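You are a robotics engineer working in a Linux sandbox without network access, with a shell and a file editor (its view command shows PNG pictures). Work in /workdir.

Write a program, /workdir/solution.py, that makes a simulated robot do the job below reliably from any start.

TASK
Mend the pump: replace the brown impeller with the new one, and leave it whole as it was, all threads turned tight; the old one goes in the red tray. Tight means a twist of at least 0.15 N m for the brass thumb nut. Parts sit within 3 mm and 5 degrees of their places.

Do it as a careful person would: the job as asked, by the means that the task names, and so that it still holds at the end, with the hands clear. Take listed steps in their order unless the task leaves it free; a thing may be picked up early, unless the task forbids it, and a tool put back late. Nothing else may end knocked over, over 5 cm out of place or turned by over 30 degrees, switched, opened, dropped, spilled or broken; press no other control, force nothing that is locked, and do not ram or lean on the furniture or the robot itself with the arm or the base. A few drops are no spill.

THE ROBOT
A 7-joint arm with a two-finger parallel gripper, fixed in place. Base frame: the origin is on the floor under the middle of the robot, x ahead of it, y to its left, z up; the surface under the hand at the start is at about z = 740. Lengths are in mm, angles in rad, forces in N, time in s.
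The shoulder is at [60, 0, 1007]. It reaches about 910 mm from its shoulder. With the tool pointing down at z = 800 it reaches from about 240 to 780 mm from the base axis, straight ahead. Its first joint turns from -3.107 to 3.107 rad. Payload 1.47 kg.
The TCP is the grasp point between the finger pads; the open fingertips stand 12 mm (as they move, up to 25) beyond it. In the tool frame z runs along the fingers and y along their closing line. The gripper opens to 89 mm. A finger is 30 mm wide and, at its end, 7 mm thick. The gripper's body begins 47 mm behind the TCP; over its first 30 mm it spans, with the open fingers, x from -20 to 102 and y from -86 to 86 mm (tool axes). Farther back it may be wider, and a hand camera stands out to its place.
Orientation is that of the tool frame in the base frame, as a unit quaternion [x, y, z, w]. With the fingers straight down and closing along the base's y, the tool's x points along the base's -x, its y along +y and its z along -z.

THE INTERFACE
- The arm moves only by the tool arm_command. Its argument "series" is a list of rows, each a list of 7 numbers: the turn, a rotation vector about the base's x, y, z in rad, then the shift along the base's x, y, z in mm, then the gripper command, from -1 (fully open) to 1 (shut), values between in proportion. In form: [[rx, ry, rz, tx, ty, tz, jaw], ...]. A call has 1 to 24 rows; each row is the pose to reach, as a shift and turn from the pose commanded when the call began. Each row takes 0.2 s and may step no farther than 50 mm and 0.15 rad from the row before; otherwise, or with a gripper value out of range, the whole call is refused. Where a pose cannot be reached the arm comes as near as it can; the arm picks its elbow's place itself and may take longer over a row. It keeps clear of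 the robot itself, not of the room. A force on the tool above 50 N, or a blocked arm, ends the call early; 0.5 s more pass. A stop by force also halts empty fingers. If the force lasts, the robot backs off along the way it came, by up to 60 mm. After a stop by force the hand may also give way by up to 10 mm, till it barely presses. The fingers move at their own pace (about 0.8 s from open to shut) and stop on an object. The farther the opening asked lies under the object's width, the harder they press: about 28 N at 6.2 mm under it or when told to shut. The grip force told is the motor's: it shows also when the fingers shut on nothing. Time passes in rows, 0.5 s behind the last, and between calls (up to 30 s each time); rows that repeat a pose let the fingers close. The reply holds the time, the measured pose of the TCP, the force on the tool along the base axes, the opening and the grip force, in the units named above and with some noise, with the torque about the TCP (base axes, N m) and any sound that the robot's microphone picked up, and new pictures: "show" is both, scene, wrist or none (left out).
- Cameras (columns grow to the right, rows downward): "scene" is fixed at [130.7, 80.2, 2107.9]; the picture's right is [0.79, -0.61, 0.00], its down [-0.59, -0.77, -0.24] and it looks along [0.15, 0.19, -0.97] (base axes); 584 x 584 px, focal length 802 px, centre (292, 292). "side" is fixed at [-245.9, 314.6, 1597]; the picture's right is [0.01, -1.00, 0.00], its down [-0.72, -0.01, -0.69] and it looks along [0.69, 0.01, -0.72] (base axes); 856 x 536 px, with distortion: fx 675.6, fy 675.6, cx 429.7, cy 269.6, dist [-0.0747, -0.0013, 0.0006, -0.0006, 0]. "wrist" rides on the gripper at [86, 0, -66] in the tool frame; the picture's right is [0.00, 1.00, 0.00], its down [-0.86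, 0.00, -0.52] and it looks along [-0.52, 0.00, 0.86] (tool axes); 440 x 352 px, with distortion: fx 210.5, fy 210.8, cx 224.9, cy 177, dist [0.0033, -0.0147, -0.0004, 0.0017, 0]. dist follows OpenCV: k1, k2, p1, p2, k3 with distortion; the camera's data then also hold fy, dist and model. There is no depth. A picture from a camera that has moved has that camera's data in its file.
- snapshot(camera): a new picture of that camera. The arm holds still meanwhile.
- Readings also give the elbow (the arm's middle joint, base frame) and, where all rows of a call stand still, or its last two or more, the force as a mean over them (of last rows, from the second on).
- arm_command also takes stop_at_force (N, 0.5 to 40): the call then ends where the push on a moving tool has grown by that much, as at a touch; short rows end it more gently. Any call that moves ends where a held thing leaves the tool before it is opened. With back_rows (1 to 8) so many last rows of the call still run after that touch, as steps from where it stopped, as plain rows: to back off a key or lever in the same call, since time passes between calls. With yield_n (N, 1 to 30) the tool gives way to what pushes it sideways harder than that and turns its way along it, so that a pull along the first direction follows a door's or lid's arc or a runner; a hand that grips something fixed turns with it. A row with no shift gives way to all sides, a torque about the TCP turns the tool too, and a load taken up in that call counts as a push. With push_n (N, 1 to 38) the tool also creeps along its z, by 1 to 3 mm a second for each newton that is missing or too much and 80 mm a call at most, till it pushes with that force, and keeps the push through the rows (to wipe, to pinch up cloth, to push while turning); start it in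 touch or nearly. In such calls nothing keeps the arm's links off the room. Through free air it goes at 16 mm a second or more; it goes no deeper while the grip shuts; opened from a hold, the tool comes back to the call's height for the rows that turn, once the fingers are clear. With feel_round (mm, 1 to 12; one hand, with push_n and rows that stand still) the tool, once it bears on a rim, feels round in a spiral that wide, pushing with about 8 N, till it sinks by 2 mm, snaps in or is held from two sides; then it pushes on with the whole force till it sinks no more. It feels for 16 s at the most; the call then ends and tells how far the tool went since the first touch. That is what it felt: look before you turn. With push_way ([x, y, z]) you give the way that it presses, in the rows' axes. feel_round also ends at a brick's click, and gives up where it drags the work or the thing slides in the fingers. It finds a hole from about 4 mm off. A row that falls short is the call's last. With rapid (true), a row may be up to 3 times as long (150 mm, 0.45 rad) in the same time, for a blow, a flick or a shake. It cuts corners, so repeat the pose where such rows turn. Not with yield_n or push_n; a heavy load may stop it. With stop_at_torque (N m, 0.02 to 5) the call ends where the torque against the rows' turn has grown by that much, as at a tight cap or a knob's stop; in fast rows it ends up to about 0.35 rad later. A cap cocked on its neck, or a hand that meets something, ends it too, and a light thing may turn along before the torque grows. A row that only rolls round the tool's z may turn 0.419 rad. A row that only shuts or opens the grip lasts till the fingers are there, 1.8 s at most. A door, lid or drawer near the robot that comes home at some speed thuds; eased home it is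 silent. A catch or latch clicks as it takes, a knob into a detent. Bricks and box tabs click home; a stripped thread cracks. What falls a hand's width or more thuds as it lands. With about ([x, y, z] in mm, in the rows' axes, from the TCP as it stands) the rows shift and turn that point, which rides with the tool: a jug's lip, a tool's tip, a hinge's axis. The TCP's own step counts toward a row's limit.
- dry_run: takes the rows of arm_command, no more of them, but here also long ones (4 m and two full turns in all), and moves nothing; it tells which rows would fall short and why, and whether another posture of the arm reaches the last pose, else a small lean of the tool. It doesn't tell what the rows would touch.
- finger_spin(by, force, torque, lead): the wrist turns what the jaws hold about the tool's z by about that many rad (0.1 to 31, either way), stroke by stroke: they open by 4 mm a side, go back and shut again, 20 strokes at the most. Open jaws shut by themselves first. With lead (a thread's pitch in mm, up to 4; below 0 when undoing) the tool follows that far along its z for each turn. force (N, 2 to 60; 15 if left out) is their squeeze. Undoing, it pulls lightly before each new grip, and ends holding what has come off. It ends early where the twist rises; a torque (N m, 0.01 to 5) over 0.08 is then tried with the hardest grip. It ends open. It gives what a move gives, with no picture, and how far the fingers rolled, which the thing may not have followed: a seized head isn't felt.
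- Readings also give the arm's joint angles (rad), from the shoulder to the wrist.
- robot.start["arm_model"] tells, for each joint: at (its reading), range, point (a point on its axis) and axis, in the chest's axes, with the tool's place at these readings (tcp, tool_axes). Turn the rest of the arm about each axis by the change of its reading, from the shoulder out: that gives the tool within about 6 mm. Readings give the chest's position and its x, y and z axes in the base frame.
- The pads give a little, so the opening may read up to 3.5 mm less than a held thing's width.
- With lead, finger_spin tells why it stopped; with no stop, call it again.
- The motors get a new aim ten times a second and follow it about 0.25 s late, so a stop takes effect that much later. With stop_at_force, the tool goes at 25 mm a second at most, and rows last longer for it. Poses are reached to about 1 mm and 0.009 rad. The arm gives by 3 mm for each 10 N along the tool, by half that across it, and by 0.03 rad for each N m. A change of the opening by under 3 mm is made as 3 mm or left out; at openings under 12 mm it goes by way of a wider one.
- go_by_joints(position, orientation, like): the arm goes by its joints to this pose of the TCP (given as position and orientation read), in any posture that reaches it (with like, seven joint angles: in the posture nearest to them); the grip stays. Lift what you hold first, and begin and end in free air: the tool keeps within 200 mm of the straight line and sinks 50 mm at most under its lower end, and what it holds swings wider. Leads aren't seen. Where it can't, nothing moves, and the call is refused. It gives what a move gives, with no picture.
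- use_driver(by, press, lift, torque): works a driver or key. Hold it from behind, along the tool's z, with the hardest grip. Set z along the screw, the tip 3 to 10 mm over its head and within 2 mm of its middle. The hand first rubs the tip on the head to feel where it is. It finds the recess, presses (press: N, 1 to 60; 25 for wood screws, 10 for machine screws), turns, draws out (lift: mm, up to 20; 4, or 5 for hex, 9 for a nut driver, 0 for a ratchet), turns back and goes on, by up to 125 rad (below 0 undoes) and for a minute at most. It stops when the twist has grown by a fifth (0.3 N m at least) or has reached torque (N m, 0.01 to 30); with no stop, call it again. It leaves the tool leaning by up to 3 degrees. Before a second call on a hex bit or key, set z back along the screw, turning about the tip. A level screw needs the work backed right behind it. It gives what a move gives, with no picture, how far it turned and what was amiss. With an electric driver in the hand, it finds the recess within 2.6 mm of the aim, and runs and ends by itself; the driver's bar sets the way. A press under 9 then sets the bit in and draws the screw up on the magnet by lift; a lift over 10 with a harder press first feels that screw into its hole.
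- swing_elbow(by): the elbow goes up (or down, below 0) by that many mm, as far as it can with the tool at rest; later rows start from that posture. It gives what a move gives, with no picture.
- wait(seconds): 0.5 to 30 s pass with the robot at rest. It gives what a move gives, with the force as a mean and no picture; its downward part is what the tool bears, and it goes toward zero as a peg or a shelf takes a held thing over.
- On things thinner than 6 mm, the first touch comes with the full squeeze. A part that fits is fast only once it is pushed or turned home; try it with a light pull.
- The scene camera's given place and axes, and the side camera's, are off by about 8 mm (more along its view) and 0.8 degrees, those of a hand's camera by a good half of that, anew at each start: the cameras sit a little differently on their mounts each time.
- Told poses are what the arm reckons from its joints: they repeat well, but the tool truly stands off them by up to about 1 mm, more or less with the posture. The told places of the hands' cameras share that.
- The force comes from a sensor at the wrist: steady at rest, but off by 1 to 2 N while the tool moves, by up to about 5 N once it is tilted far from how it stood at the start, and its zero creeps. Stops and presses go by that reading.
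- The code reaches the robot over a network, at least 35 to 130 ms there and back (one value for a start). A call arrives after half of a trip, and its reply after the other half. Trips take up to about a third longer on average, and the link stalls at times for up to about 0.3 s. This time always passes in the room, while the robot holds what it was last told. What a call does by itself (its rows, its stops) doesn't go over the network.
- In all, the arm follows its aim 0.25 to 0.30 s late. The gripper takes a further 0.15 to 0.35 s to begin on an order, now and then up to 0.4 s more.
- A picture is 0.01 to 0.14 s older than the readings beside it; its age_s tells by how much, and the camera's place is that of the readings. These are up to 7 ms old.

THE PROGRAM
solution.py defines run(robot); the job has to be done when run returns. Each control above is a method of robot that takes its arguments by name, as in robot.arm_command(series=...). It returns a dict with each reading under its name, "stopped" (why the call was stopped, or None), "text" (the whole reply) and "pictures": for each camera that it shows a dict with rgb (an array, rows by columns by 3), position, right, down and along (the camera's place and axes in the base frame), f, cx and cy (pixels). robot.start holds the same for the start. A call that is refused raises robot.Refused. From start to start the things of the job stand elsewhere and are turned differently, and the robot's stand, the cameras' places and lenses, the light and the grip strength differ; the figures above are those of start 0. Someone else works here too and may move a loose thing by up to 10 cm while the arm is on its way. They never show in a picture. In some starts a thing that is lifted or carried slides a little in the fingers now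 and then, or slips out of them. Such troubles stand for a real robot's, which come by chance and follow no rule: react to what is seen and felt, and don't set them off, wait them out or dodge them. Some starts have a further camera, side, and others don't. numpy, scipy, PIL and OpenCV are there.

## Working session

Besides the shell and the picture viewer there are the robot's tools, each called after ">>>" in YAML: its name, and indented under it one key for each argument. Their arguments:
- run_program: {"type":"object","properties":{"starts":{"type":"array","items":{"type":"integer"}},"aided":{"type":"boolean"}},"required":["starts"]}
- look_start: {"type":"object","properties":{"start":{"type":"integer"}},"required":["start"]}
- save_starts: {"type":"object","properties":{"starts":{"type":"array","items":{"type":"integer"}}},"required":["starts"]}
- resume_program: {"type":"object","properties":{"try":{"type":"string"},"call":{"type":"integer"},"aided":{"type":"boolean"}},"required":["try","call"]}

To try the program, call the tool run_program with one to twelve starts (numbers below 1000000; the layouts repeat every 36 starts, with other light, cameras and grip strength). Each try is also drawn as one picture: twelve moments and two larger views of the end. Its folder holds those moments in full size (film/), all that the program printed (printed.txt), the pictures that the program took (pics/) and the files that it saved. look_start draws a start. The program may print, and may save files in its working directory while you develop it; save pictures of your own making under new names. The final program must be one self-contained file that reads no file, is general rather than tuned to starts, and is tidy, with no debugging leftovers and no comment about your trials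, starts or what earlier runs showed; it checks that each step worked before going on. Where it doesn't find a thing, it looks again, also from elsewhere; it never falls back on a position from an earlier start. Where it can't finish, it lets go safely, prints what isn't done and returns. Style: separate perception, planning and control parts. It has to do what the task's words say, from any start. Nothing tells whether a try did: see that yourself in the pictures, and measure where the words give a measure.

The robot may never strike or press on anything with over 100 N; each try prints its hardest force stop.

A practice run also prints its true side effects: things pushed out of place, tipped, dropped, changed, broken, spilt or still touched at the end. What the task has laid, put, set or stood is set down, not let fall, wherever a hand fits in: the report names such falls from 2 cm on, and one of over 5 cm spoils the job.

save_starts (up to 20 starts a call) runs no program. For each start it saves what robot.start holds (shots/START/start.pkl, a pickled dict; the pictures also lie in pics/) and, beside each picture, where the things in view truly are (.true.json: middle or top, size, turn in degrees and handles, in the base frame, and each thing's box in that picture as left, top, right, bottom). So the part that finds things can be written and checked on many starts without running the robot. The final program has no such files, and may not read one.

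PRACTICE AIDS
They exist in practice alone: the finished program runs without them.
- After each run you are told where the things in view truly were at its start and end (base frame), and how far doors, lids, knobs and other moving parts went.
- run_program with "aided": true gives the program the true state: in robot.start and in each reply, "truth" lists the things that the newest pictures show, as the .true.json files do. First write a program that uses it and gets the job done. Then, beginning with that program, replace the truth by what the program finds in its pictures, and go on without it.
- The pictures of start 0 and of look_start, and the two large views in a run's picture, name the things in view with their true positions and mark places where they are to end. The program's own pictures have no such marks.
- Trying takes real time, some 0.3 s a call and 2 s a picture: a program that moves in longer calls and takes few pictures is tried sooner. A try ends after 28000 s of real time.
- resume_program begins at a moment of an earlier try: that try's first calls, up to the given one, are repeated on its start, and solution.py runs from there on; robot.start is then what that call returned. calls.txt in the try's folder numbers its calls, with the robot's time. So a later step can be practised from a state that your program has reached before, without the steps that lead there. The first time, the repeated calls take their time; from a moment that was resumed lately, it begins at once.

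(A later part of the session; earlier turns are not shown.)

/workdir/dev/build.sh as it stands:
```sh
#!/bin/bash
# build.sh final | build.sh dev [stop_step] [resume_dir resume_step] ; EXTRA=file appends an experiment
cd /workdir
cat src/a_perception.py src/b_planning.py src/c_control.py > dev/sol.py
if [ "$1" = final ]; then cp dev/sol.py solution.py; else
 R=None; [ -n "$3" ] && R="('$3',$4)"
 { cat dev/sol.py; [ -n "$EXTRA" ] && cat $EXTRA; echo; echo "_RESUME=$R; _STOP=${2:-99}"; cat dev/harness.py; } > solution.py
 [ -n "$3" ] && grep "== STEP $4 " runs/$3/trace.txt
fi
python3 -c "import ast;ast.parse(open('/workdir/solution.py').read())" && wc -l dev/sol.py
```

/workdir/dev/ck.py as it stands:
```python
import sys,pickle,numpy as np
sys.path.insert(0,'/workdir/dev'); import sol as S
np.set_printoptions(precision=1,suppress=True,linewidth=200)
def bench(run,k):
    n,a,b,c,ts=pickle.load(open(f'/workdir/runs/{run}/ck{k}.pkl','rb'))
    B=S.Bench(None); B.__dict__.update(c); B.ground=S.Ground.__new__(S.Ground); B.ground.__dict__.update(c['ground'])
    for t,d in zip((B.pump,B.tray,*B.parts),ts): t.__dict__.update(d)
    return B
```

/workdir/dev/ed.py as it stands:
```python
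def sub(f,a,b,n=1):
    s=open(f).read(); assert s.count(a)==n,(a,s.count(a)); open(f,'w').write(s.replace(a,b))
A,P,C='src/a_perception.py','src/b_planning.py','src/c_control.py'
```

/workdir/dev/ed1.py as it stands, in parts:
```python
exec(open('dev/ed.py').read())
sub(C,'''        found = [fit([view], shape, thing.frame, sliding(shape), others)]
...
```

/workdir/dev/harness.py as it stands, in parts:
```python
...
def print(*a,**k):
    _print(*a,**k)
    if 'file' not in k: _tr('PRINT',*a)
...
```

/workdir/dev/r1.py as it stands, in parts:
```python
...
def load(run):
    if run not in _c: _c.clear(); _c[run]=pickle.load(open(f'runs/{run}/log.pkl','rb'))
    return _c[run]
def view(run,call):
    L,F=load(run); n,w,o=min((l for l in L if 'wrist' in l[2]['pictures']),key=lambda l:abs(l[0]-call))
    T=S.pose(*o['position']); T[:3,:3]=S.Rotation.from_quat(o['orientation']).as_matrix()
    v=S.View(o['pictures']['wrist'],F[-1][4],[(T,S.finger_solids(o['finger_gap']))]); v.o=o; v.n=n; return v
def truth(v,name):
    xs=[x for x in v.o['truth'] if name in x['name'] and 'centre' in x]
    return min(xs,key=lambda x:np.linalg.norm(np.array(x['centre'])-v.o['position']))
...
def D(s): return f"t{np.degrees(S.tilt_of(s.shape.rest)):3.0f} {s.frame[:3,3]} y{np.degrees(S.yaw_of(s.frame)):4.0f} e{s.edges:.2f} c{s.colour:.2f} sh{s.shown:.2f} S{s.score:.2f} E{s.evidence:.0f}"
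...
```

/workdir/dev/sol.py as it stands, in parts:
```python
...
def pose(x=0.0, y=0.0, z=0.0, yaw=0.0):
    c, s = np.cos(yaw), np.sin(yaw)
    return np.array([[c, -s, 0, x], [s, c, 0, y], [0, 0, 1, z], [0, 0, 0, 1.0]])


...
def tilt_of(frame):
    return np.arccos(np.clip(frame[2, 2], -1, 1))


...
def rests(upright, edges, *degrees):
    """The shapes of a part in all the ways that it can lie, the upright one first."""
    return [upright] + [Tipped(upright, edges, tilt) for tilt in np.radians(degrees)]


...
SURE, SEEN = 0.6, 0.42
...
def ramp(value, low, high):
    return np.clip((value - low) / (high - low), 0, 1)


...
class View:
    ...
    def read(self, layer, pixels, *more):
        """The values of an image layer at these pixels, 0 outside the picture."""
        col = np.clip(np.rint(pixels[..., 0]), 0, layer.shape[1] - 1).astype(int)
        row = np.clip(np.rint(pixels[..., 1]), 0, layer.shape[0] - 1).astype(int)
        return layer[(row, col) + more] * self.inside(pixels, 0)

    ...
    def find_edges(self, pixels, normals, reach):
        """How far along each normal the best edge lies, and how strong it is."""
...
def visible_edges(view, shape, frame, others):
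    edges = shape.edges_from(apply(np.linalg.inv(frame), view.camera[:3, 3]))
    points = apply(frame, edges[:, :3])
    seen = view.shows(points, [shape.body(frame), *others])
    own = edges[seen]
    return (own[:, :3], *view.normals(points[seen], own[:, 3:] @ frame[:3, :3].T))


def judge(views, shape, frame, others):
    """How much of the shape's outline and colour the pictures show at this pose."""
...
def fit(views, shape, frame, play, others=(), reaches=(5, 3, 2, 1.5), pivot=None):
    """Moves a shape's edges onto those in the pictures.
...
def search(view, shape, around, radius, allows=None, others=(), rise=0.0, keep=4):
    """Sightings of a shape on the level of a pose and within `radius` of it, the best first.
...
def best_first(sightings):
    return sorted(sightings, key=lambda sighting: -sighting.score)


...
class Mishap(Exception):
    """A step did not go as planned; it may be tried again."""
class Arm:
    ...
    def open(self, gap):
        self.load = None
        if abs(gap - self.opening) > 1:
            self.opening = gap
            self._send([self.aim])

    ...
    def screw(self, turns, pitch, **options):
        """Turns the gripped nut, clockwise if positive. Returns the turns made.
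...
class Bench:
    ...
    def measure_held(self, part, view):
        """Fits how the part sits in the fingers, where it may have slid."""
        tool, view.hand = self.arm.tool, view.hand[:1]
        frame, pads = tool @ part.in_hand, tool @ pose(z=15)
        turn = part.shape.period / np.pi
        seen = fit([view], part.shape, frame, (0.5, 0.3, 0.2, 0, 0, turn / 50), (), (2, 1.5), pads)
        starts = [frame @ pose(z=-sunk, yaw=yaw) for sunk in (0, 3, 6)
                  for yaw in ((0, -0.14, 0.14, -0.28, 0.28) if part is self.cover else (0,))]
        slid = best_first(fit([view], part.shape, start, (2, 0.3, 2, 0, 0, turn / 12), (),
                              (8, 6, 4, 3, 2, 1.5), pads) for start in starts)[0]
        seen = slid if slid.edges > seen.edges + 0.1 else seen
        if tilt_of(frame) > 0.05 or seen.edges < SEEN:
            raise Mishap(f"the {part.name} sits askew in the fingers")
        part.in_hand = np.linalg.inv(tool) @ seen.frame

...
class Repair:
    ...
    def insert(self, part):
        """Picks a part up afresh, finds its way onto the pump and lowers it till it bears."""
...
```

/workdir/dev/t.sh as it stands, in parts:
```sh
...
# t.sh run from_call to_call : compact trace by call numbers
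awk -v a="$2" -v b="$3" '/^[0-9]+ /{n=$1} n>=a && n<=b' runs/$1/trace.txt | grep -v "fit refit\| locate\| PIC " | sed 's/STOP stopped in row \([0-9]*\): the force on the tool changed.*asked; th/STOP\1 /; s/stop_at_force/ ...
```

>>> run_program:
  starts: [200,201,202,203,204,205,206,207,208,209]

```text
start 200: the program ran to its end; ended at 1394 s after 324 calls; force stops 0; side effects: none; picture: runs/039_start200/film.png
truly, at the start (base frame, mm): grey pump cover middle [428.0, 569.0, 878.0], turned -45.0 degrees; new impeller middle [552.0, 389.0, 761.0], turned -156.0 degrees; brass thumb nut middle [388.0, 609.0, 878.0], turned -45.0 degrees; brass thumb nut middle [467.0, 530.0, 878.0], turned -45.0 degrees; black strainer middle [428.0, 569.0, 887.0], turned -45.0 degrees; pump scrap top [598.0, 484.0, 750.0], turned -45.0 degrees; blue cooler pump middle [434.0, 576.0, 814.0], turned -45.0 degrees
truly, at the end (base frame, mm): grey pump cover middle [431.0, 569.0, 878.0], turned -45.0 degrees; new impeller middle [431.0, 569.0, 866.0], turned -165.0 degrees; brass thumb nut middle [391.0, 608.0, 878.0], turned -68.0 degrees; brass thumb nut middle [471.0, 530.0, 878.0], turned -61.0 degrees; black strainer middle [431.0, 569.0, 887.0], turned -45.0 degrees; brown impeller middle [592.0, 477.0, 765.0], turned -48.0 degrees; pump scrap top [598.0, 485.0, 750.0], turned -45.0 degrees; red tray middle [598.0, 485.0, 755.0], turned -45.0 degrees; blue cooler pump middle [437.0, 575.0, 814.0], turned -45.0 degrees; grey tray middle [457.0, 542.0, 747.0], turned -45.0 degrees; pump leaflet middle [659.0, 760.0, 873.0], turned -46.0 degrees
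While trying to press on the new impeller: the new impeller is not where it was.

start 201: the program ran to its end; ended at 1353 s after 323 calls; force stops 0; side effects: none; picture: runs/039_start201/film.png
truly, at the start (base frame, mm): grey pump cover middle [286.0, 569.0, 878.0], turned -45.0 degrees; new impeller middle [353.0, 433.0, 761.0], turned -109.0 degrees; brass thumb nut middle [247.0, 609.0, 878.0], turned -45.0 degrees; brass thumb nut middle [326.0, 530.0, 878.0], turned -45.0 degrees; black strainer middle [286.0, 569.0, 887.0], turned -45.0 degrees; pump scrap top [456.0, 484.0, 750.0], turned -45.0 degrees; red tray middle [456.0, 484.0, 755.0], turned -45.0 degrees; blue cooler pump middle [293.0, 576.0, 814.0], turned -45.0 degrees; grey tray middle [315.0, 541.0, 747.0], turned -45.0 degrees
truly, at the end (base frame, mm): grey pump cover middle [290.0, 569.0, 878.0], turned -45.0 degrees; new impeller middle [289.0, 569.0, 866.0], turned -105.0 degrees; brass thumb nut middle [250.0, 609.0, 878.0], turned 120.0 degrees; brass thumb nut middle [329.0, 529.0, 878.0], turned 117.0 degrees; black strainer middle [290.0, 569.0, 887.0], turned -103.0 degrees; brown impeller middle [457.0, 482.0, 765.0], turned -45.0 degrees; pump scrap top [456.0, 485.0, 750.0], turned -45.0 degrees; red tray middle [456.0, 485.0, 755.0], turned -45.0 degrees; blue cooler pump middle [296.0, 576.0, 814.0], turned -45.0 degrees; grey tray middle [315.0, 541.0, 747.0], turned -45.0 degrees; pump leaflet middle [522.0, 755.0, 873.0], turned -49.0 degrees
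While trying to press on the strainer: the strainer is not where it was.

start 202: the program ran to its end; ended at 1263 s after 292 calls; force stops 0; side effects: none; picture: runs/039_start202/film.png
truly, at the start (base frame, mm): grey pump cover middle [286.0, 569.0, 878.0], turned -45.0 degrees; new impeller middle [395.0, 358.0, 761.0], turned -76.0 degrees; brass thumb nut middle [247.0, 609.0, 878.0], turned -45.0 degrees; brass thumb nut middle [326.0, 530.0, 878.0], turned -45.0 degrees; black strainer middle [286.0, 569.0, 887.0], turned -45.0 degrees; pump scrap top [456.0, 484.0, 750.0], turned -45.0 degrees
truly, at the end (base frame, mm): grey pump cover middle [287.0, 572.0, 878.0], turned -45.0 degrees; new impeller middle [286.0, 571.0, 866.0], turned -105.0 degrees; brass thumb nut middle [247.0, 611.0, 878.0], turned 120.0 degrees; brass thumb nut middle [325.0, 531.0, 878.0], turned 117.0 degrees; black strainer middle [287.0, 572.0, 887.0], turned -45.0 degrees; brown impeller middle [456.0, 483.0, 765.0], turned -44.0 degrees; pump scrap top [456.0, 485.0, 750.0], turned -45.0 degrees; red tray middle [456.0, 485.0, 755.0], turned -45.0 degrees; blue cooler pump middle [292.0, 577.0, 814.0], turned -45.0 degrees; grey tray middle [315.0, 541.0, 747.0], turned -45.0 degrees; pump leaflet middle [504.0, 757.0, 873.0], turned -41.0 degrees

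start 203: the program ran to its end; ended at 1408 s after 335 calls; force stops 0; side effects: none; picture: runs/039_start203/film.png
truly, at the start (base frame, mm): grey pump cover middle [428.0, 499.0, 878.0], turned -45.0 degrees; new impeller middle [491.0, 300.0, 761.0], turned 27.0 degrees; brass thumb nut middle [388.0, 538.0, 878.0], turned -45.0 degrees; brass thumb nut middle [467.0, 459.0, 878.0], turned -45.0 degrees; black strainer middle [428.0, 499.0, 887.0], turned -45.0 degrees; pump scrap top [598.0, 414.0, 750.0], turned -45.0 degrees
truly, at the end (base frame, mm): grey pump cover middle [429.0, 500.0, 878.0], turned -45.0 degrees; new impeller middle [429.0, 500.0, 866.0], turned 21.0 degrees; brass thumb nut middle [389.0, 540.0, 878.0], turned 114.0 degrees; brass thumb nut middle [468.0, 460.0, 878.0], turned -71.0 degrees; black strainer middle [429.0, 500.0, 887.0], turned -45.0 degrees; brown impeller middle [597.0, 412.0, 765.0], turned -50.0 degrees; pump scrap top [598.0, 414.0, 750.0], turned -45.0 degrees; red tray middle [598.0, 414.0, 755.0], turned -45.0 degrees; blue cooler pump middle [435.0, 506.0, 814.0], turned -45.0 degrees; grey tray middle [457.0, 471.0, 747.0], turned -45.0 degrees; pump leaflet middle [666.0, 711.0, 873.0], turned -49.0 degrees
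While trying to press on the new impeller: the new impeller does not go down.

start 204: the program ran to its end; ended at 1279 s after 292 calls; force stops 0; side effects: none; picture: runs/039_start204/film.png
truly, at the start (base frame, mm): grey pump cover middle [463.0, 534.0, 878.0], turned -45.0 degrees; new impeller middle [552.0, 320.0, 761.0], turned 140.0 degrees; brass thumb nut middle [424.0, 573.0, 878.0], turned -45.0 degrees; brass thumb nut middle [503.0, 494.0, 878.0], turned -45.0 degrees; black strainer middle [463.0, 534.0, 887.0], turned -45.0 degrees; pump scrap top [633.0, 449.0, 750.0], turned -45.0 degrees; blue cooler pump middle [470.0, 540.0, 814.0], turned -45.0 degrees; grey tray middle [491.0, 506.0, 747.0], turned -45.0 degrees
truly, at the end (base frame, mm): grey pump cover middle [462.0, 536.0, 878.0], turned -45.0 degrees; new impeller middle [462.0, 535.0, 866.0], turned 135.0 degrees; brass thumb nut middle [423.0, 575.0, 878.0], turned -61.0 degrees; brass thumb nut middle [502.0, 496.0, 878.0], turned -60.0 degrees; black strainer middle [462.0, 536.0, 887.0], turned -44.0 degrees; brown impeller middle [625.0, 444.0, 765.0], turned -51.0 degrees; pump scrap top [633.0, 449.0, 750.0], turned -45.0 degrees; red tray middle [633.0, 449.0, 755.0], turned -45.0 degrees; blue cooler pump middle [468.0, 541.0, 814.0], turned -45.0 degrees; grey tray middle [492.0, 506.0, 747.0], turned -45.0 degrees; pump leaflet middle [718.0, 730.0, 873.0], turned -42.0 degrees

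start 205: the program ran to its end; ended at 1271 s after 299 calls; force stops 0; side effects: none; picture: runs/039_start205/film.png
truly, at the start (base frame, mm): grey pump cover middle [322.0, 463.0, 878.0], turned -45.0 degrees; new impeller middle [387.0, 322.0, 761.0], turned -130.0 degrees; brass thumb nut middle [282.0, 503.0, 878.0], turned -45.0 degrees; brass thumb nut middle [361.0, 424.0, 878.0], turned -45.0 degrees; black strainer middle [322.0, 463.0, 887.0], turned -45.0 degrees; pump scrap top [491.0, 378.0, 750.0], turned -45.0 degrees; blue cooler pump middle [328.0, 470.0, 814.0], turned -45.0 degrees; grey tray middle [350.0, 435.0, 747.0], turned -45.0 degrees; red tray middle [491.0, 378.0, 755.0], turned -45.0 degrees; pump leaflet middle [552.0, 645.0, 873.0], turned -44.0 degrees
truly, at the end (base frame, mm): grey pump cover middle [322.0, 465.0, 878.0], turned -45.0 degrees; new impeller middle [322.0, 465.0, 866.0], turned -107.0 degrees; brass thumb nut middle [283.0, 505.0, 878.0], turned 113.0 degrees; brass thumb nut middle [362.0, 426.0, 878.0], turned 125.0 degrees; black strainer middle [322.0, 465.0, 887.0], turned -45.0 degrees; brown impeller middle [493.0, 376.0, 765.0], turned -45.0 degrees; pump scrap top [492.0, 379.0, 750.0], turned -45.0 degrees; red tray middle [492.0, 379.0, 755.0], turned -45.0 degrees; blue cooler pump middle [329.0, 472.0, 814.0], turned -45.0 degrees; grey tray middle [350.0, 436.0, 747.0], turned -45.0 degrees; pump leaflet middle [552.0, 645.0, 873.0], turned -44.0 degrees

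start 206: the program ran to its end; ended at 1412 s after 344 calls; force stops 0; side effects: none; picture: runs/039_start206/film.png
truly, at the start (base frame, mm): grey pump cover middle [392.0, 605.0, 878.0], turned -45.0 degrees; new impeller middle [501.0, 398.0, 761.0], turned 158.0 degrees; brass thumb nut middle [353.0, 644.0, 878.0], turned -45.0 degrees; brass thumb nut middle [432.0, 565.0, 878.0], turned -45.0 degrees; black strainer middle [392.0, 605.0, 887.0], turned -45.0 degrees; pump scrap top [562.0, 520.0, 750.0], turned -45.0 degrees
truly, at the end (base frame, mm): grey pump cover middle [395.0, 601.0, 878.0], turned -46.0 degrees; new impeller middle [395.0, 600.0, 866.0], turned 134.0 degrees; brass thumb nut middle [356.0, 641.0, 878.0], turned 114.0 degrees; brass thumb nut middle [433.0, 560.0, 878.0], turned 134.0 degrees; black strainer middle [395.0, 601.0, 887.0], turned -39.0 degrees; brown impeller middle [558.0, 513.0, 765.0], turned -37.0 degrees; pump scrap top [563.0, 520.0, 750.0], turned -45.0 degrees; red tray middle [563.0, 520.0, 755.0], turned -45.0 degrees; blue cooler pump middle [401.0, 606.0, 814.0], turned -46.0 degrees; grey tray middle [421.0, 576.0, 747.0], turned -45.0 degrees; pump leaflet middle [623.0, 764.0, 873.0], turned -42.0 degrees
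While trying to take off the first nut: the part slipped out of the fingers.

start 207: the program ran to its end; ended at 1294 s after 290 calls; force stops 0; side effects: none; picture: runs/039_start207/film.png
truly, at the start (base frame, mm): grey pump cover middle [392.0, 534.0, 878.0], turned -45.0 degrees; new impeller middle [391.0, 287.0, 755.0], turned -157.0 degrees; brass thumb nut middle [353.0, 573.0, 878.0], turned -45.0 degrees; brass thumb nut middle [432.0, 494.0, 878.0], turned -45.0 degrees; black strainer middle [392.0, 534.0, 887.0], turned -45.0 degrees; pump scrap top [562.0, 449.0, 750.0], turned -45.0 degrees
truly, at the end (base frame, mm): grey pump cover middle [393.0, 535.0, 878.0], turned -45.0 degrees; new impeller middle [393.0, 535.0, 866.0], turned -165.0 degrees; brass thumb nut middle [354.0, 575.0, 878.0], turned 115.0 degrees; brass thumb nut middle [433.0, 495.0, 878.0], turned -64.0 degrees; black strainer middle [393.0, 535.0, 887.0], turned -45.0 degrees; brown impeller middle [563.0, 448.0, 765.0], turned -45.0 degrees; pump scrap top [563.0, 450.0, 750.0], turned -45.0 degrees; red tray middle [563.0, 450.0, 755.0], turned -45.0 degrees; blue cooler pump middle [400.0, 541.0, 814.0], turned -45.0 degrees; grey tray middle [421.0, 506.0, 747.0], turned -45.0 degrees; pump leaflet middle [624.0, 726.0, 873.0], turned -46.0 degrees

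start 208: the program ran to its end; ended at 1337 s after 328 calls; force stops 0; side effects: none; picture: runs/039_start208/film.png
truly, at the start (base frame, mm): grey pump cover middle [251.0, 534.0, 878.0], turned -45.0 degrees; new impeller middle [303.0, 361.0, 761.0], turned -171.0 degrees; brass thumb nut middle [211.0, 573.0, 878.0], turned -45.0 degrees; brass thumb nut middle [291.0, 494.0, 878.0], turned -45.0 degrees; black strainer middle [251.0, 534.0, 887.0], turned -45.0 degrees; pump scrap top [421.0, 449.0, 750.0], turned -45.0 degrees
truly, at the end (base frame, mm): grey pump cover middle [253.0, 541.0, 878.0], turned -46.0 degrees; new impeller middle [254.0, 541.0, 866.0], turned -166.0 degrees; brass thumb nut middle [214.0, 582.0, 878.0], turned 116.0 degrees; brass thumb nut middle [293.0, 501.0, 878.0], turned 158.0 degrees; black strainer middle [253.0, 541.0, 887.0], turned -46.0 degrees; brown impeller middle [421.0, 447.0, 765.0], turned -45.0 degrees; pump scrap top [421.0, 450.0, 750.0], turned -45.0 degrees; red tray middle [421.0, 450.0, 755.0], turned -45.0 degrees; blue cooler pump middle [260.0, 548.0, 814.0], turned -46.0 degrees; grey tray middle [280.0, 507.0, 747.0], turned -45.0 degrees; pump leaflet middle [479.0, 737.0, 873.0], turned -42.0 degrees
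While trying to screw on the first nut: the thumb nut is not where it was.

start 209: the program ran to its end; ended at 1426 s after 352 calls; force stops 0; side effects: none; picture: runs/039_start209/film.png
truly, at the start (base frame, mm): grey pump cover middle [286.0, 569.0, 878.0], turned -45.0 degrees; new impeller middle [153.0, 621.0, 761.0], turned -137.0 degrees; brass thumb nut middle [247.0, 609.0, 878.0], turned -45.0 degrees; brass thumb nut middle [326.0, 530.0, 878.0], turned -45.0 degrees; black strainer middle [286.0, 569.0, 887.0], turned -45.0 degrees; pump scrap top [456.0, 484.0, 750.0], turned -45.0 degrees
truly, at the end (base frame, mm): grey pump cover middle [289.0, 568.0, 878.0], turned -45.0 degrees; new impeller middle [289.0, 568.0, 866.0], turned 134.0 degrees; brass thumb nut middle [249.0, 608.0, 878.0], turned 105.0 degrees; brass thumb nut middle [328.0, 528.0, 878.0], turned -63.0 degrees; black strainer middle [289.0, 568.0, 887.0], turned -45.0 degrees; brown impeller middle [457.0, 482.0, 765.0], turned -44.0 degrees; pump scrap top [456.0, 485.0, 750.0], turned -45.0 degrees; red tray middle [456.0, 485.0, 755.0], turned -45.0 degrees; blue cooler pump middle [295.0, 574.0, 814.0], turned -45.0 degrees; grey tray middle [315.0, 542.0, 747.0], turned -45.0 degrees; pump leaflet middle [500.0, 751.0, 873.0], turned -40.0 degrees
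While trying to take off the second nut: the part slipped out of the fingers.
While trying to put on the cover: the cover is not where it was.
```

```bash
cd /workdir; ls runs/039_start203; head -5 runs/039_start203/calls.txt | cut -c1-250; grep -n "finger_spin" runs/039_start203/calls.txt | cut -c1-400; echo; sed -n '/STEP 7/,/STEP 8/p' runs/038_start120/trace.txt | grep "TRUE new\|in_hand\|grasped\|measure_held\|take_aim t\|above_seat\|push" | sed 's/ Tz=[^ ]*//; s/ q=[^ ]*//' | cut -c1-170
```

```text
calls.txt
film
film.png
pics
printed.txt
solution.py
1 0.1 s snapshot
2 0.2 s snapshot
3 4.2 s go_by_joints
4 6.2 s arm_command
5 6.3 s snapshot
64:64 207.2 s finger_spin
66:66 270.2 s finger_spin
68:68 330.1 s finger_spin
88:88 439.7 s finger_spin
90:90 517.0 s finger_spin
92:92 549.1 s finger_spin
263:263 1025.0 s finger_spin
264:264 1086.5 s finger_spin
265:265 1123.5 s finger_spin
295:295 1233.0 s finger_spin
296:296 1295.0 s finger_spin
297:297 1329.3 s finger_spin

     fit take_aim t0 [405.43 370.   745.43] yaw=-11.9 tilt=0.0 e=0.94 c=0.97 sh=0.94 S=0.93 d [-0.06  0.21  0.78]
     grasped new impeller [-0.05  0.   39.17] 30.1
     TRUE new impeller [319. 606. 896.] 131.0 0
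     fit measure_held t0 [318.86 605.94 878.52] yaw=14.6 tilt=0.1 e=0.43 c=0.57 sh=0.53 S=0.32 d [ 0.03  0.23 -0.01]
     in_hand new impeller [ 0.49 -0.3  40.15] 29.9 179.74
     above_seat new impeller 15.55 [0.15 0.64]
159 press_on.push t=688.3 n=12 p=[319.4,605.0,889.2] r=44.7 tl=0.1 F=[0.7,-1.3,8.3] g=15.8/28.1 {'push_n': 8, 'yield_n': 2}  m[0.47, -0.87, 4.05]
     above_seat new impeller -0.95 [0.37 0.18]
     above_seat new impeller -0.95 [0.37 0.18]
166 press_on.push t=700.9 n=12 p=[319.3,606.6,906.8] r=44.7 tl=0.2 F=[-2.2,-5.9,12.4] g=0.0/22.1 {'push_n': 12}  m[-1.87, -5.24, 10.85]
167 press_on.push t=703.9 n=12 p=[319.5,607.1,906.6] r=44.7 tl=0.4 F=[-3.1,-9.4,24.9] g=0.0/22.2 {'push_n': 25}  m[-3.3, -9.09, 23.23]
168 press_on.push t=706.9 n=12 p=[319.9,608.4,905.6] r=44.7 tl=0.8 F=[-4.4,-13.0,38.1] g=0.0/22.1 {'push_n': 38}  m[-4.58, -13.45, 36.29] | heard: snap
```

View /workdir/runs/039_start203/film.png

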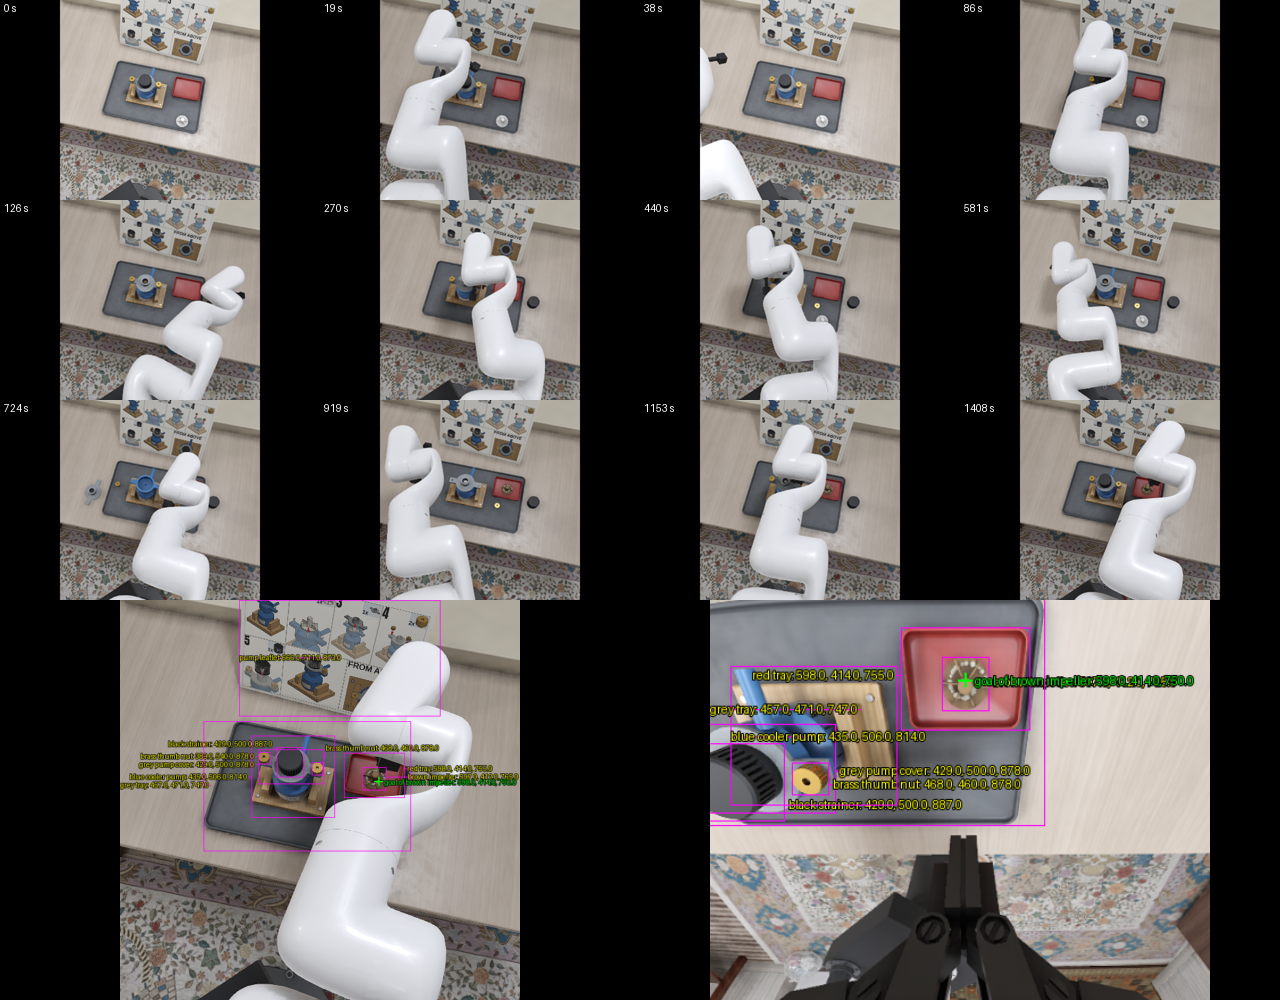

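```bash
cd /workdir; cp solution.py dev/final_039.py; R=$(cd runs; ls -d 038_* 036_*); python3 dev/mh.py $R | grep -o "^[0-9]_start[0-9]*\|eller[^|]*" | paste -sd' ' | sed 's/ \([0-9]_start\)/\n\1/g' > dev/v/m0.txt
sed -i 's/for yaw in ((0, -0.14, 0.14, -0.28, 0.28) if part is self.cover else (0,))\]/for yaw in ((0, -0.1, 0.1, -0.2, 0.2, -.3,.3) if part.shape.period else (0,))]/' dev/sol.py;  python3 dev/mh.py $R | grep -o "^[0-9]_start[0-9]*\|eller[^|]*" | paste -sd' ' | sed 's/ \([0-9]_start\)/\n\1/g' | cut -d' ' -f2- > dev/v/m1.txt; paste dev/v/m0.txt dev/v/m1.txt | sed 's/eller //g'
```

```text
6_start102 turn0 err-0.3 [ 0.7 0. -0.7] e0.63	turn0 err-0.3 [ 0.7 0. -0.7] e0.63
6_start103 turn-0 err0.1 [1.2 1. 0.4] e0.70	turn-0 err0.1 [1.2 1. 0.4] e0.70
6_start104 turn-0 err0.1 [1. 0.9 0.8] e0.62	turn-0 err0.1 [1. 0.9 0.8] e0.62
6_start106 turn0 err-0.5 [ 1.3 -0.3 0.8] e0.66	turn0 err-0.5 [ 1.3 -0.3 0.8] e0.66
6_start107 turn1 err-0.9 [1.6 0.8 0.6] e0.57	turn1 err-0.9 [1.6 0.8 0.6] e0.57
6_start14 turn0 err-0.6 [0.3 0.6 0.1] e0.72	turn0 err-0.6 [0.3 0.6 0.1] e0.72
6_start25 turn1 err-1.3 [ 0.8 0.1 -2.2] e0.61	turn-0 err0.2 [ 0.4 -0.1 -0.7] e0.49
6_start28 turn0 err0.3 [ 1.2 0.7 -0.7] e0.61	turn0 err0.3 [ 1.2 0.7 -0.7] e0.61
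6_start29 turn0 err-0.3 [ 0.7 0.4 -0.3] e0.84	turn0 err-0.3 [ 0.7 0.4 -0.3] e0.84
6_start5 turn-0 err0.3 [0.5 0.9 0. ] e0.70	turn-0 err0.3 [0.5 0.9 0. ] e0.70
8_start120 turn0 err3.7 [-0.1 0.1 -2. ] e0.52	turn0 err3.7 [-0.1 0.1 -2. ] e0.52
8_start121 turn-0 err0.5 [-1.  1.6 2.1] e0.48	turn6 err-6.0 [-1.1 1.5 0.9] e0.60
8_start122 turn0 err-0.1 [ 0.2 0. -0.3] e0.50	turn-6 err6.0 [1.1 1. 0.1] e0.61
8_start123 turn-0 err0.2 [ 1.  0.6 -0.6] e0.63	turn-0 err0.2 [ 1.  0.6 -0.6] e0.63
8_start124 turn1 err-0.5 [ 1.  1.1 -0.2] e0.57	turn-11 err11.7 [ 0.8 1. -0.4] e0.60
8_start125 turn-0 err-0.1 [-0.  0.4 -0.4] e0.47	turn-0 err-0.1 [-0.  0.4 -0.4] e0.47
8_start126 turn-1 err0.9 [1.8 1.4 0.5] e0.65	turn0 err0.3 [1.5 1. 0.4] e0.54
8_start127 turn-0 err1.7 [0.8 0.4 0.8] e0.62	turn-0 err1.7 [0.8 0.4 0.8] e0.62
8_start128 turn0 err-0.3 [ 0.6 0.4 -0.1] e0.67	turn0 err-0.3 [ 0.6 0.4 -0.1] e0.67
8_start129 turn-0 err-0.1 [1.1 1.1 0.4] e0.52	turn-0 err-0.1 [1.1 1.1 0.4] e0.52
```

```bash
cd /workdir; dev/build.sh final; cat > dev/s5.py <<'E'
import sys,re; sys.path.insert(0,'dev')
from r1 import *
ims=[]
for run in sys.argv[1:]:
    L,F=load(run); i,n,sd,f,m=[x for x in F if x[1]=='measure_held'][0]
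    v=view(run,L[i][0]); v.hand=v.hand[:1]; x=truth(v,'new imp'); f2=S.pose(*f[:3,3],np.radians(x['yaw']))
    s=S.judge([v],S.NEW_IMPELLER,f2,()); print(run,D(s),x['centre'])
    im=cv2.resize(np.asarray(v.o['pictures']['wrist']['rgb'])[100:300,125:325,::-1],None,fx=3,fy=3,interpolation=cv2.INTER_CUBIC)
    _,pix,nor=S.visible_edges(v,s.shape,s.frame,()); off,st=v.find_edges(pix,nor,2); hit=S.ramp(np.abs(off),1.5,.8)*S.ramp(st,1,4)
    for q,h in zip(pix,hit): cv2.circle(im,tuple(np.rint((q-(125,100)+.5)*3).astype(int).tolist()),2,(0,255,0) if h>.5 else (0,0,255),-1)
    ims.append(im)
cv2.imwrite('dev/v/a.png',np.hstack(ims))
E
python3 dev/s5.py 038_start120 038_start125
```

```text
1852 dev/sol.py
038_start120 t  0 [318.9 605.9 878.5] y 131 e0.43 c0.55 sh0.52 S0.32 E-13 [319.0, 606.0, 896.0]
038_start125 t  0 [390.  535.4 879.1] y -45 e0.48 c0.47 sh0.58 S0.33 E-14 [390.0, 535.0, 895.0]
```

View /workdir/dev/v/a.png

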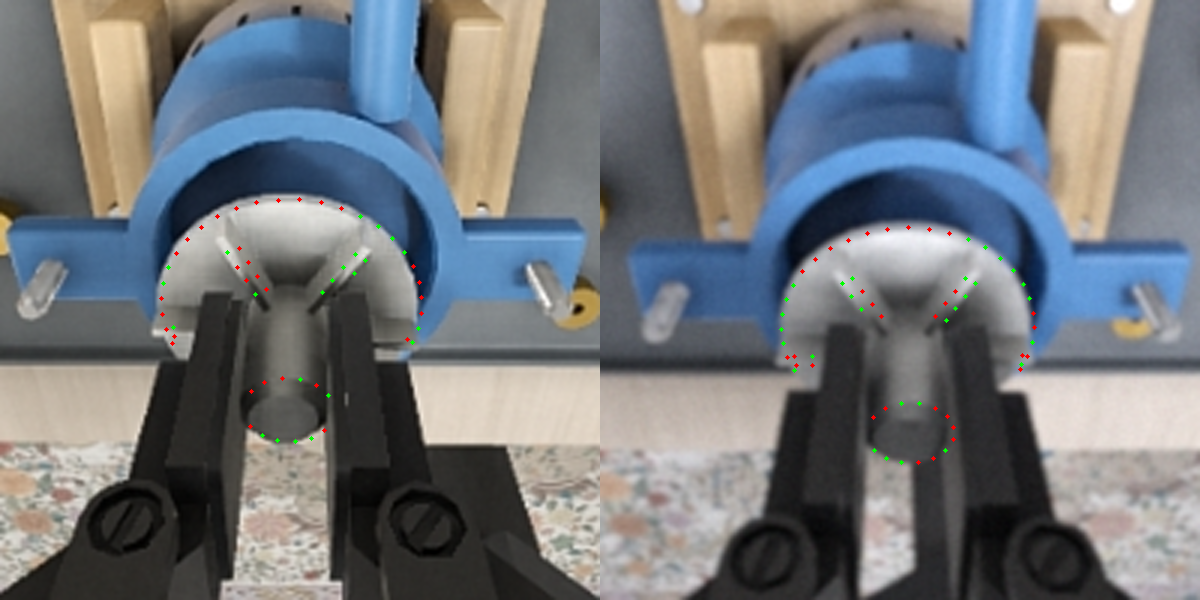

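```bash
cd /workdir; cat > dev/s6.py <<'E'
import sys,re,glob,collections; sys.path.insert(0,'dev')
from r1 import *
from ck import bench
import os
res=collections.defaultdict(list)
for f in sorted(glob.glob('runs/03[1-8]*/trace.txt')+glob.glob('runs/04*/trace.txt')):
    run=f[5:-10]
    if not os.path.exists(f'runs/{run}/log.pkl'): continue
    L=open(f).read().split('\n')
    try: B=bench(run,2)
    except Exception: continue
    for i,l in enumerate(L):
        if 'fit measure_held' in l and 'fit measure_held' not in L[i-1]:
            g=[x for x in L[:i] if 'grasped' in x][-1]; name=re.search(r'grasped (.*) \[',g).group(1); xyz=np.array(re.search(r'\[(.*)\]',g).group(1).split(),float); yaw=float(g.split()[-1])
            call=int([x for x in L[:i] if ' PIC ' in x][-1].split()[0]); v=view(run,call)
            part=next(p for p in B.parts if p.name==name); sh=part.rests[0]; tool=v.hand[0][0]
            try: x=truth(v,name.split()[-1] if name!='new impeller' else name)
            except Exception: continue
            frame,pads=tool@S.pose(*xyz,np.radians(yaw))@np.diag([1,-1,-1,1.]),tool@S.pose(z=15); turn=sh.period/np.pi
            seen=S.fit([v],sh,frame,(0.5,0.3,0.2,0,0,turn/50),(),(2,1.5),pads)
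            slid=S.best_first(S.fit([v],sh,frame@S.pose(z=-s,yaw=y),(2,0.3,2,0,0,turn/12),(),(8,6,4,3,2,1.5),pads) for s in(0,3,6) for y in ((0,-.14,.14,-.28,.28) if name=='cover' else (0,)))[0]
            res[name].append((max(seen.edges,slid.edges),seen.edges,slid.edges,x.get('tilt',0),run[1:3]+run[9:]))
for n,r in res.items():
    r.sort(); print(n,len(r),'median %.2f'%r[len(r)//2][0]); print('  low:',' '.join('%.2f/%.2f t%d %s;'%x[1:] for x in r[:9])); print('  tilted:',' '.join('%.2f/%.2f t%d;'%x[1:4] for x in r if x[3]>3))
E
timeout 570 python3 dev/s6.py
```

```text
new impeller 31 median 0.63
  low: 0.47/0.54 t0 38125; 0.52/0.55 t0 38129; 0.47/0.56 t0 35108; 0.48/0.57 t0 38121; 0.35/0.57 t0 36107; 0.40/0.57 t0 38124; 0.52/0.58 t0 38120; 0.50/0.58 t0 38122; 0.47/0.59 t0 35102;
  tilted: 
cover 32 median 0.82
  low: 0.28/0.73 t0 36107; 0.42/0.74 t0 35102; 0.75/0.75 t0 38122; 0.76/0.74 t0 36107; 0.41/0.76 t0 38127; 0.75/0.77 t0 38126; 0.79/0.79 t0 3628; 0.43/0.79 t0 37110; 0.49/0.79 t0 35103;
  tilted: 
thumb nut 61 median 0.89
  low: 0.46/0.52 t0 35103; 0.50/0.58 t2 38121; 0.58/0.58 t1 36107; 0.58/0.63 t2 36107; 0.69/0.67 t0 38121; 0.71/0.69 t0 38127; 0.75/0.75 t0 38125; 0.71/0.77 t0 38125; 0.77/0.81 t1 36106;
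  tilted: 
strainer 29 median 0.77
  low: 0.23/0.62 t0 38125; 0.58/0.66 t0 36107; 0.68/0.69 t0 35102; 0.70/0.68 t0 35105; 0.70/0.69 t0 36106; 0.71/0.71 t0 37116; 0.72/0.72 t0 3625; 0.27/0.72 t0 38127; 0.65/0.74 t0 38124;
  tilted: 
```

```bash
cd /workdir; python3 - <<'E'
exec(open('dev/ed.py').read())
sub(C,'''        seen = slid if slid.edges > seen.edges + 0.1 else seen
        if tilt_of(frame) > 0.05 or seen.edges < SEEN:
            raise Mishap(f"the {part.name} sits askew in the fingers")
''','''        if tilt_of(frame) > 0.05 or max(seen.edges, slid.edges) < SEEN:
            raise Mishap(f"the {part.name} sits askew in the fingers")
        seen = slid if slid.edges > seen.edges + 0.1 else seen
''')
E
dev/build.sh dev; cat > dev/sum.sh <<'E'
#!/bin/bash
# sum.sh NNN : torque stops, snaps, mishaps of a harness batch
for r in runs/$1_start*; do echo "${r#runs/} tq$(grep -c 'screw_on.screw.*torque asked' $r/trace.txt) snap$(grep -c snap $r/trace.txt) $(grep -c Traceback $r/trace.txt) $(awk '/^[0-9]+ /{n=$1} /^PRINT/{printf "%s ",n}' $r/trace.txt)"; done
E
chmod +x dev/sum.sh; df -h /workdir | tail -1
```

```text
1852 dev/sol.py
/dev/vda        252G   19G   64G  23% /
```

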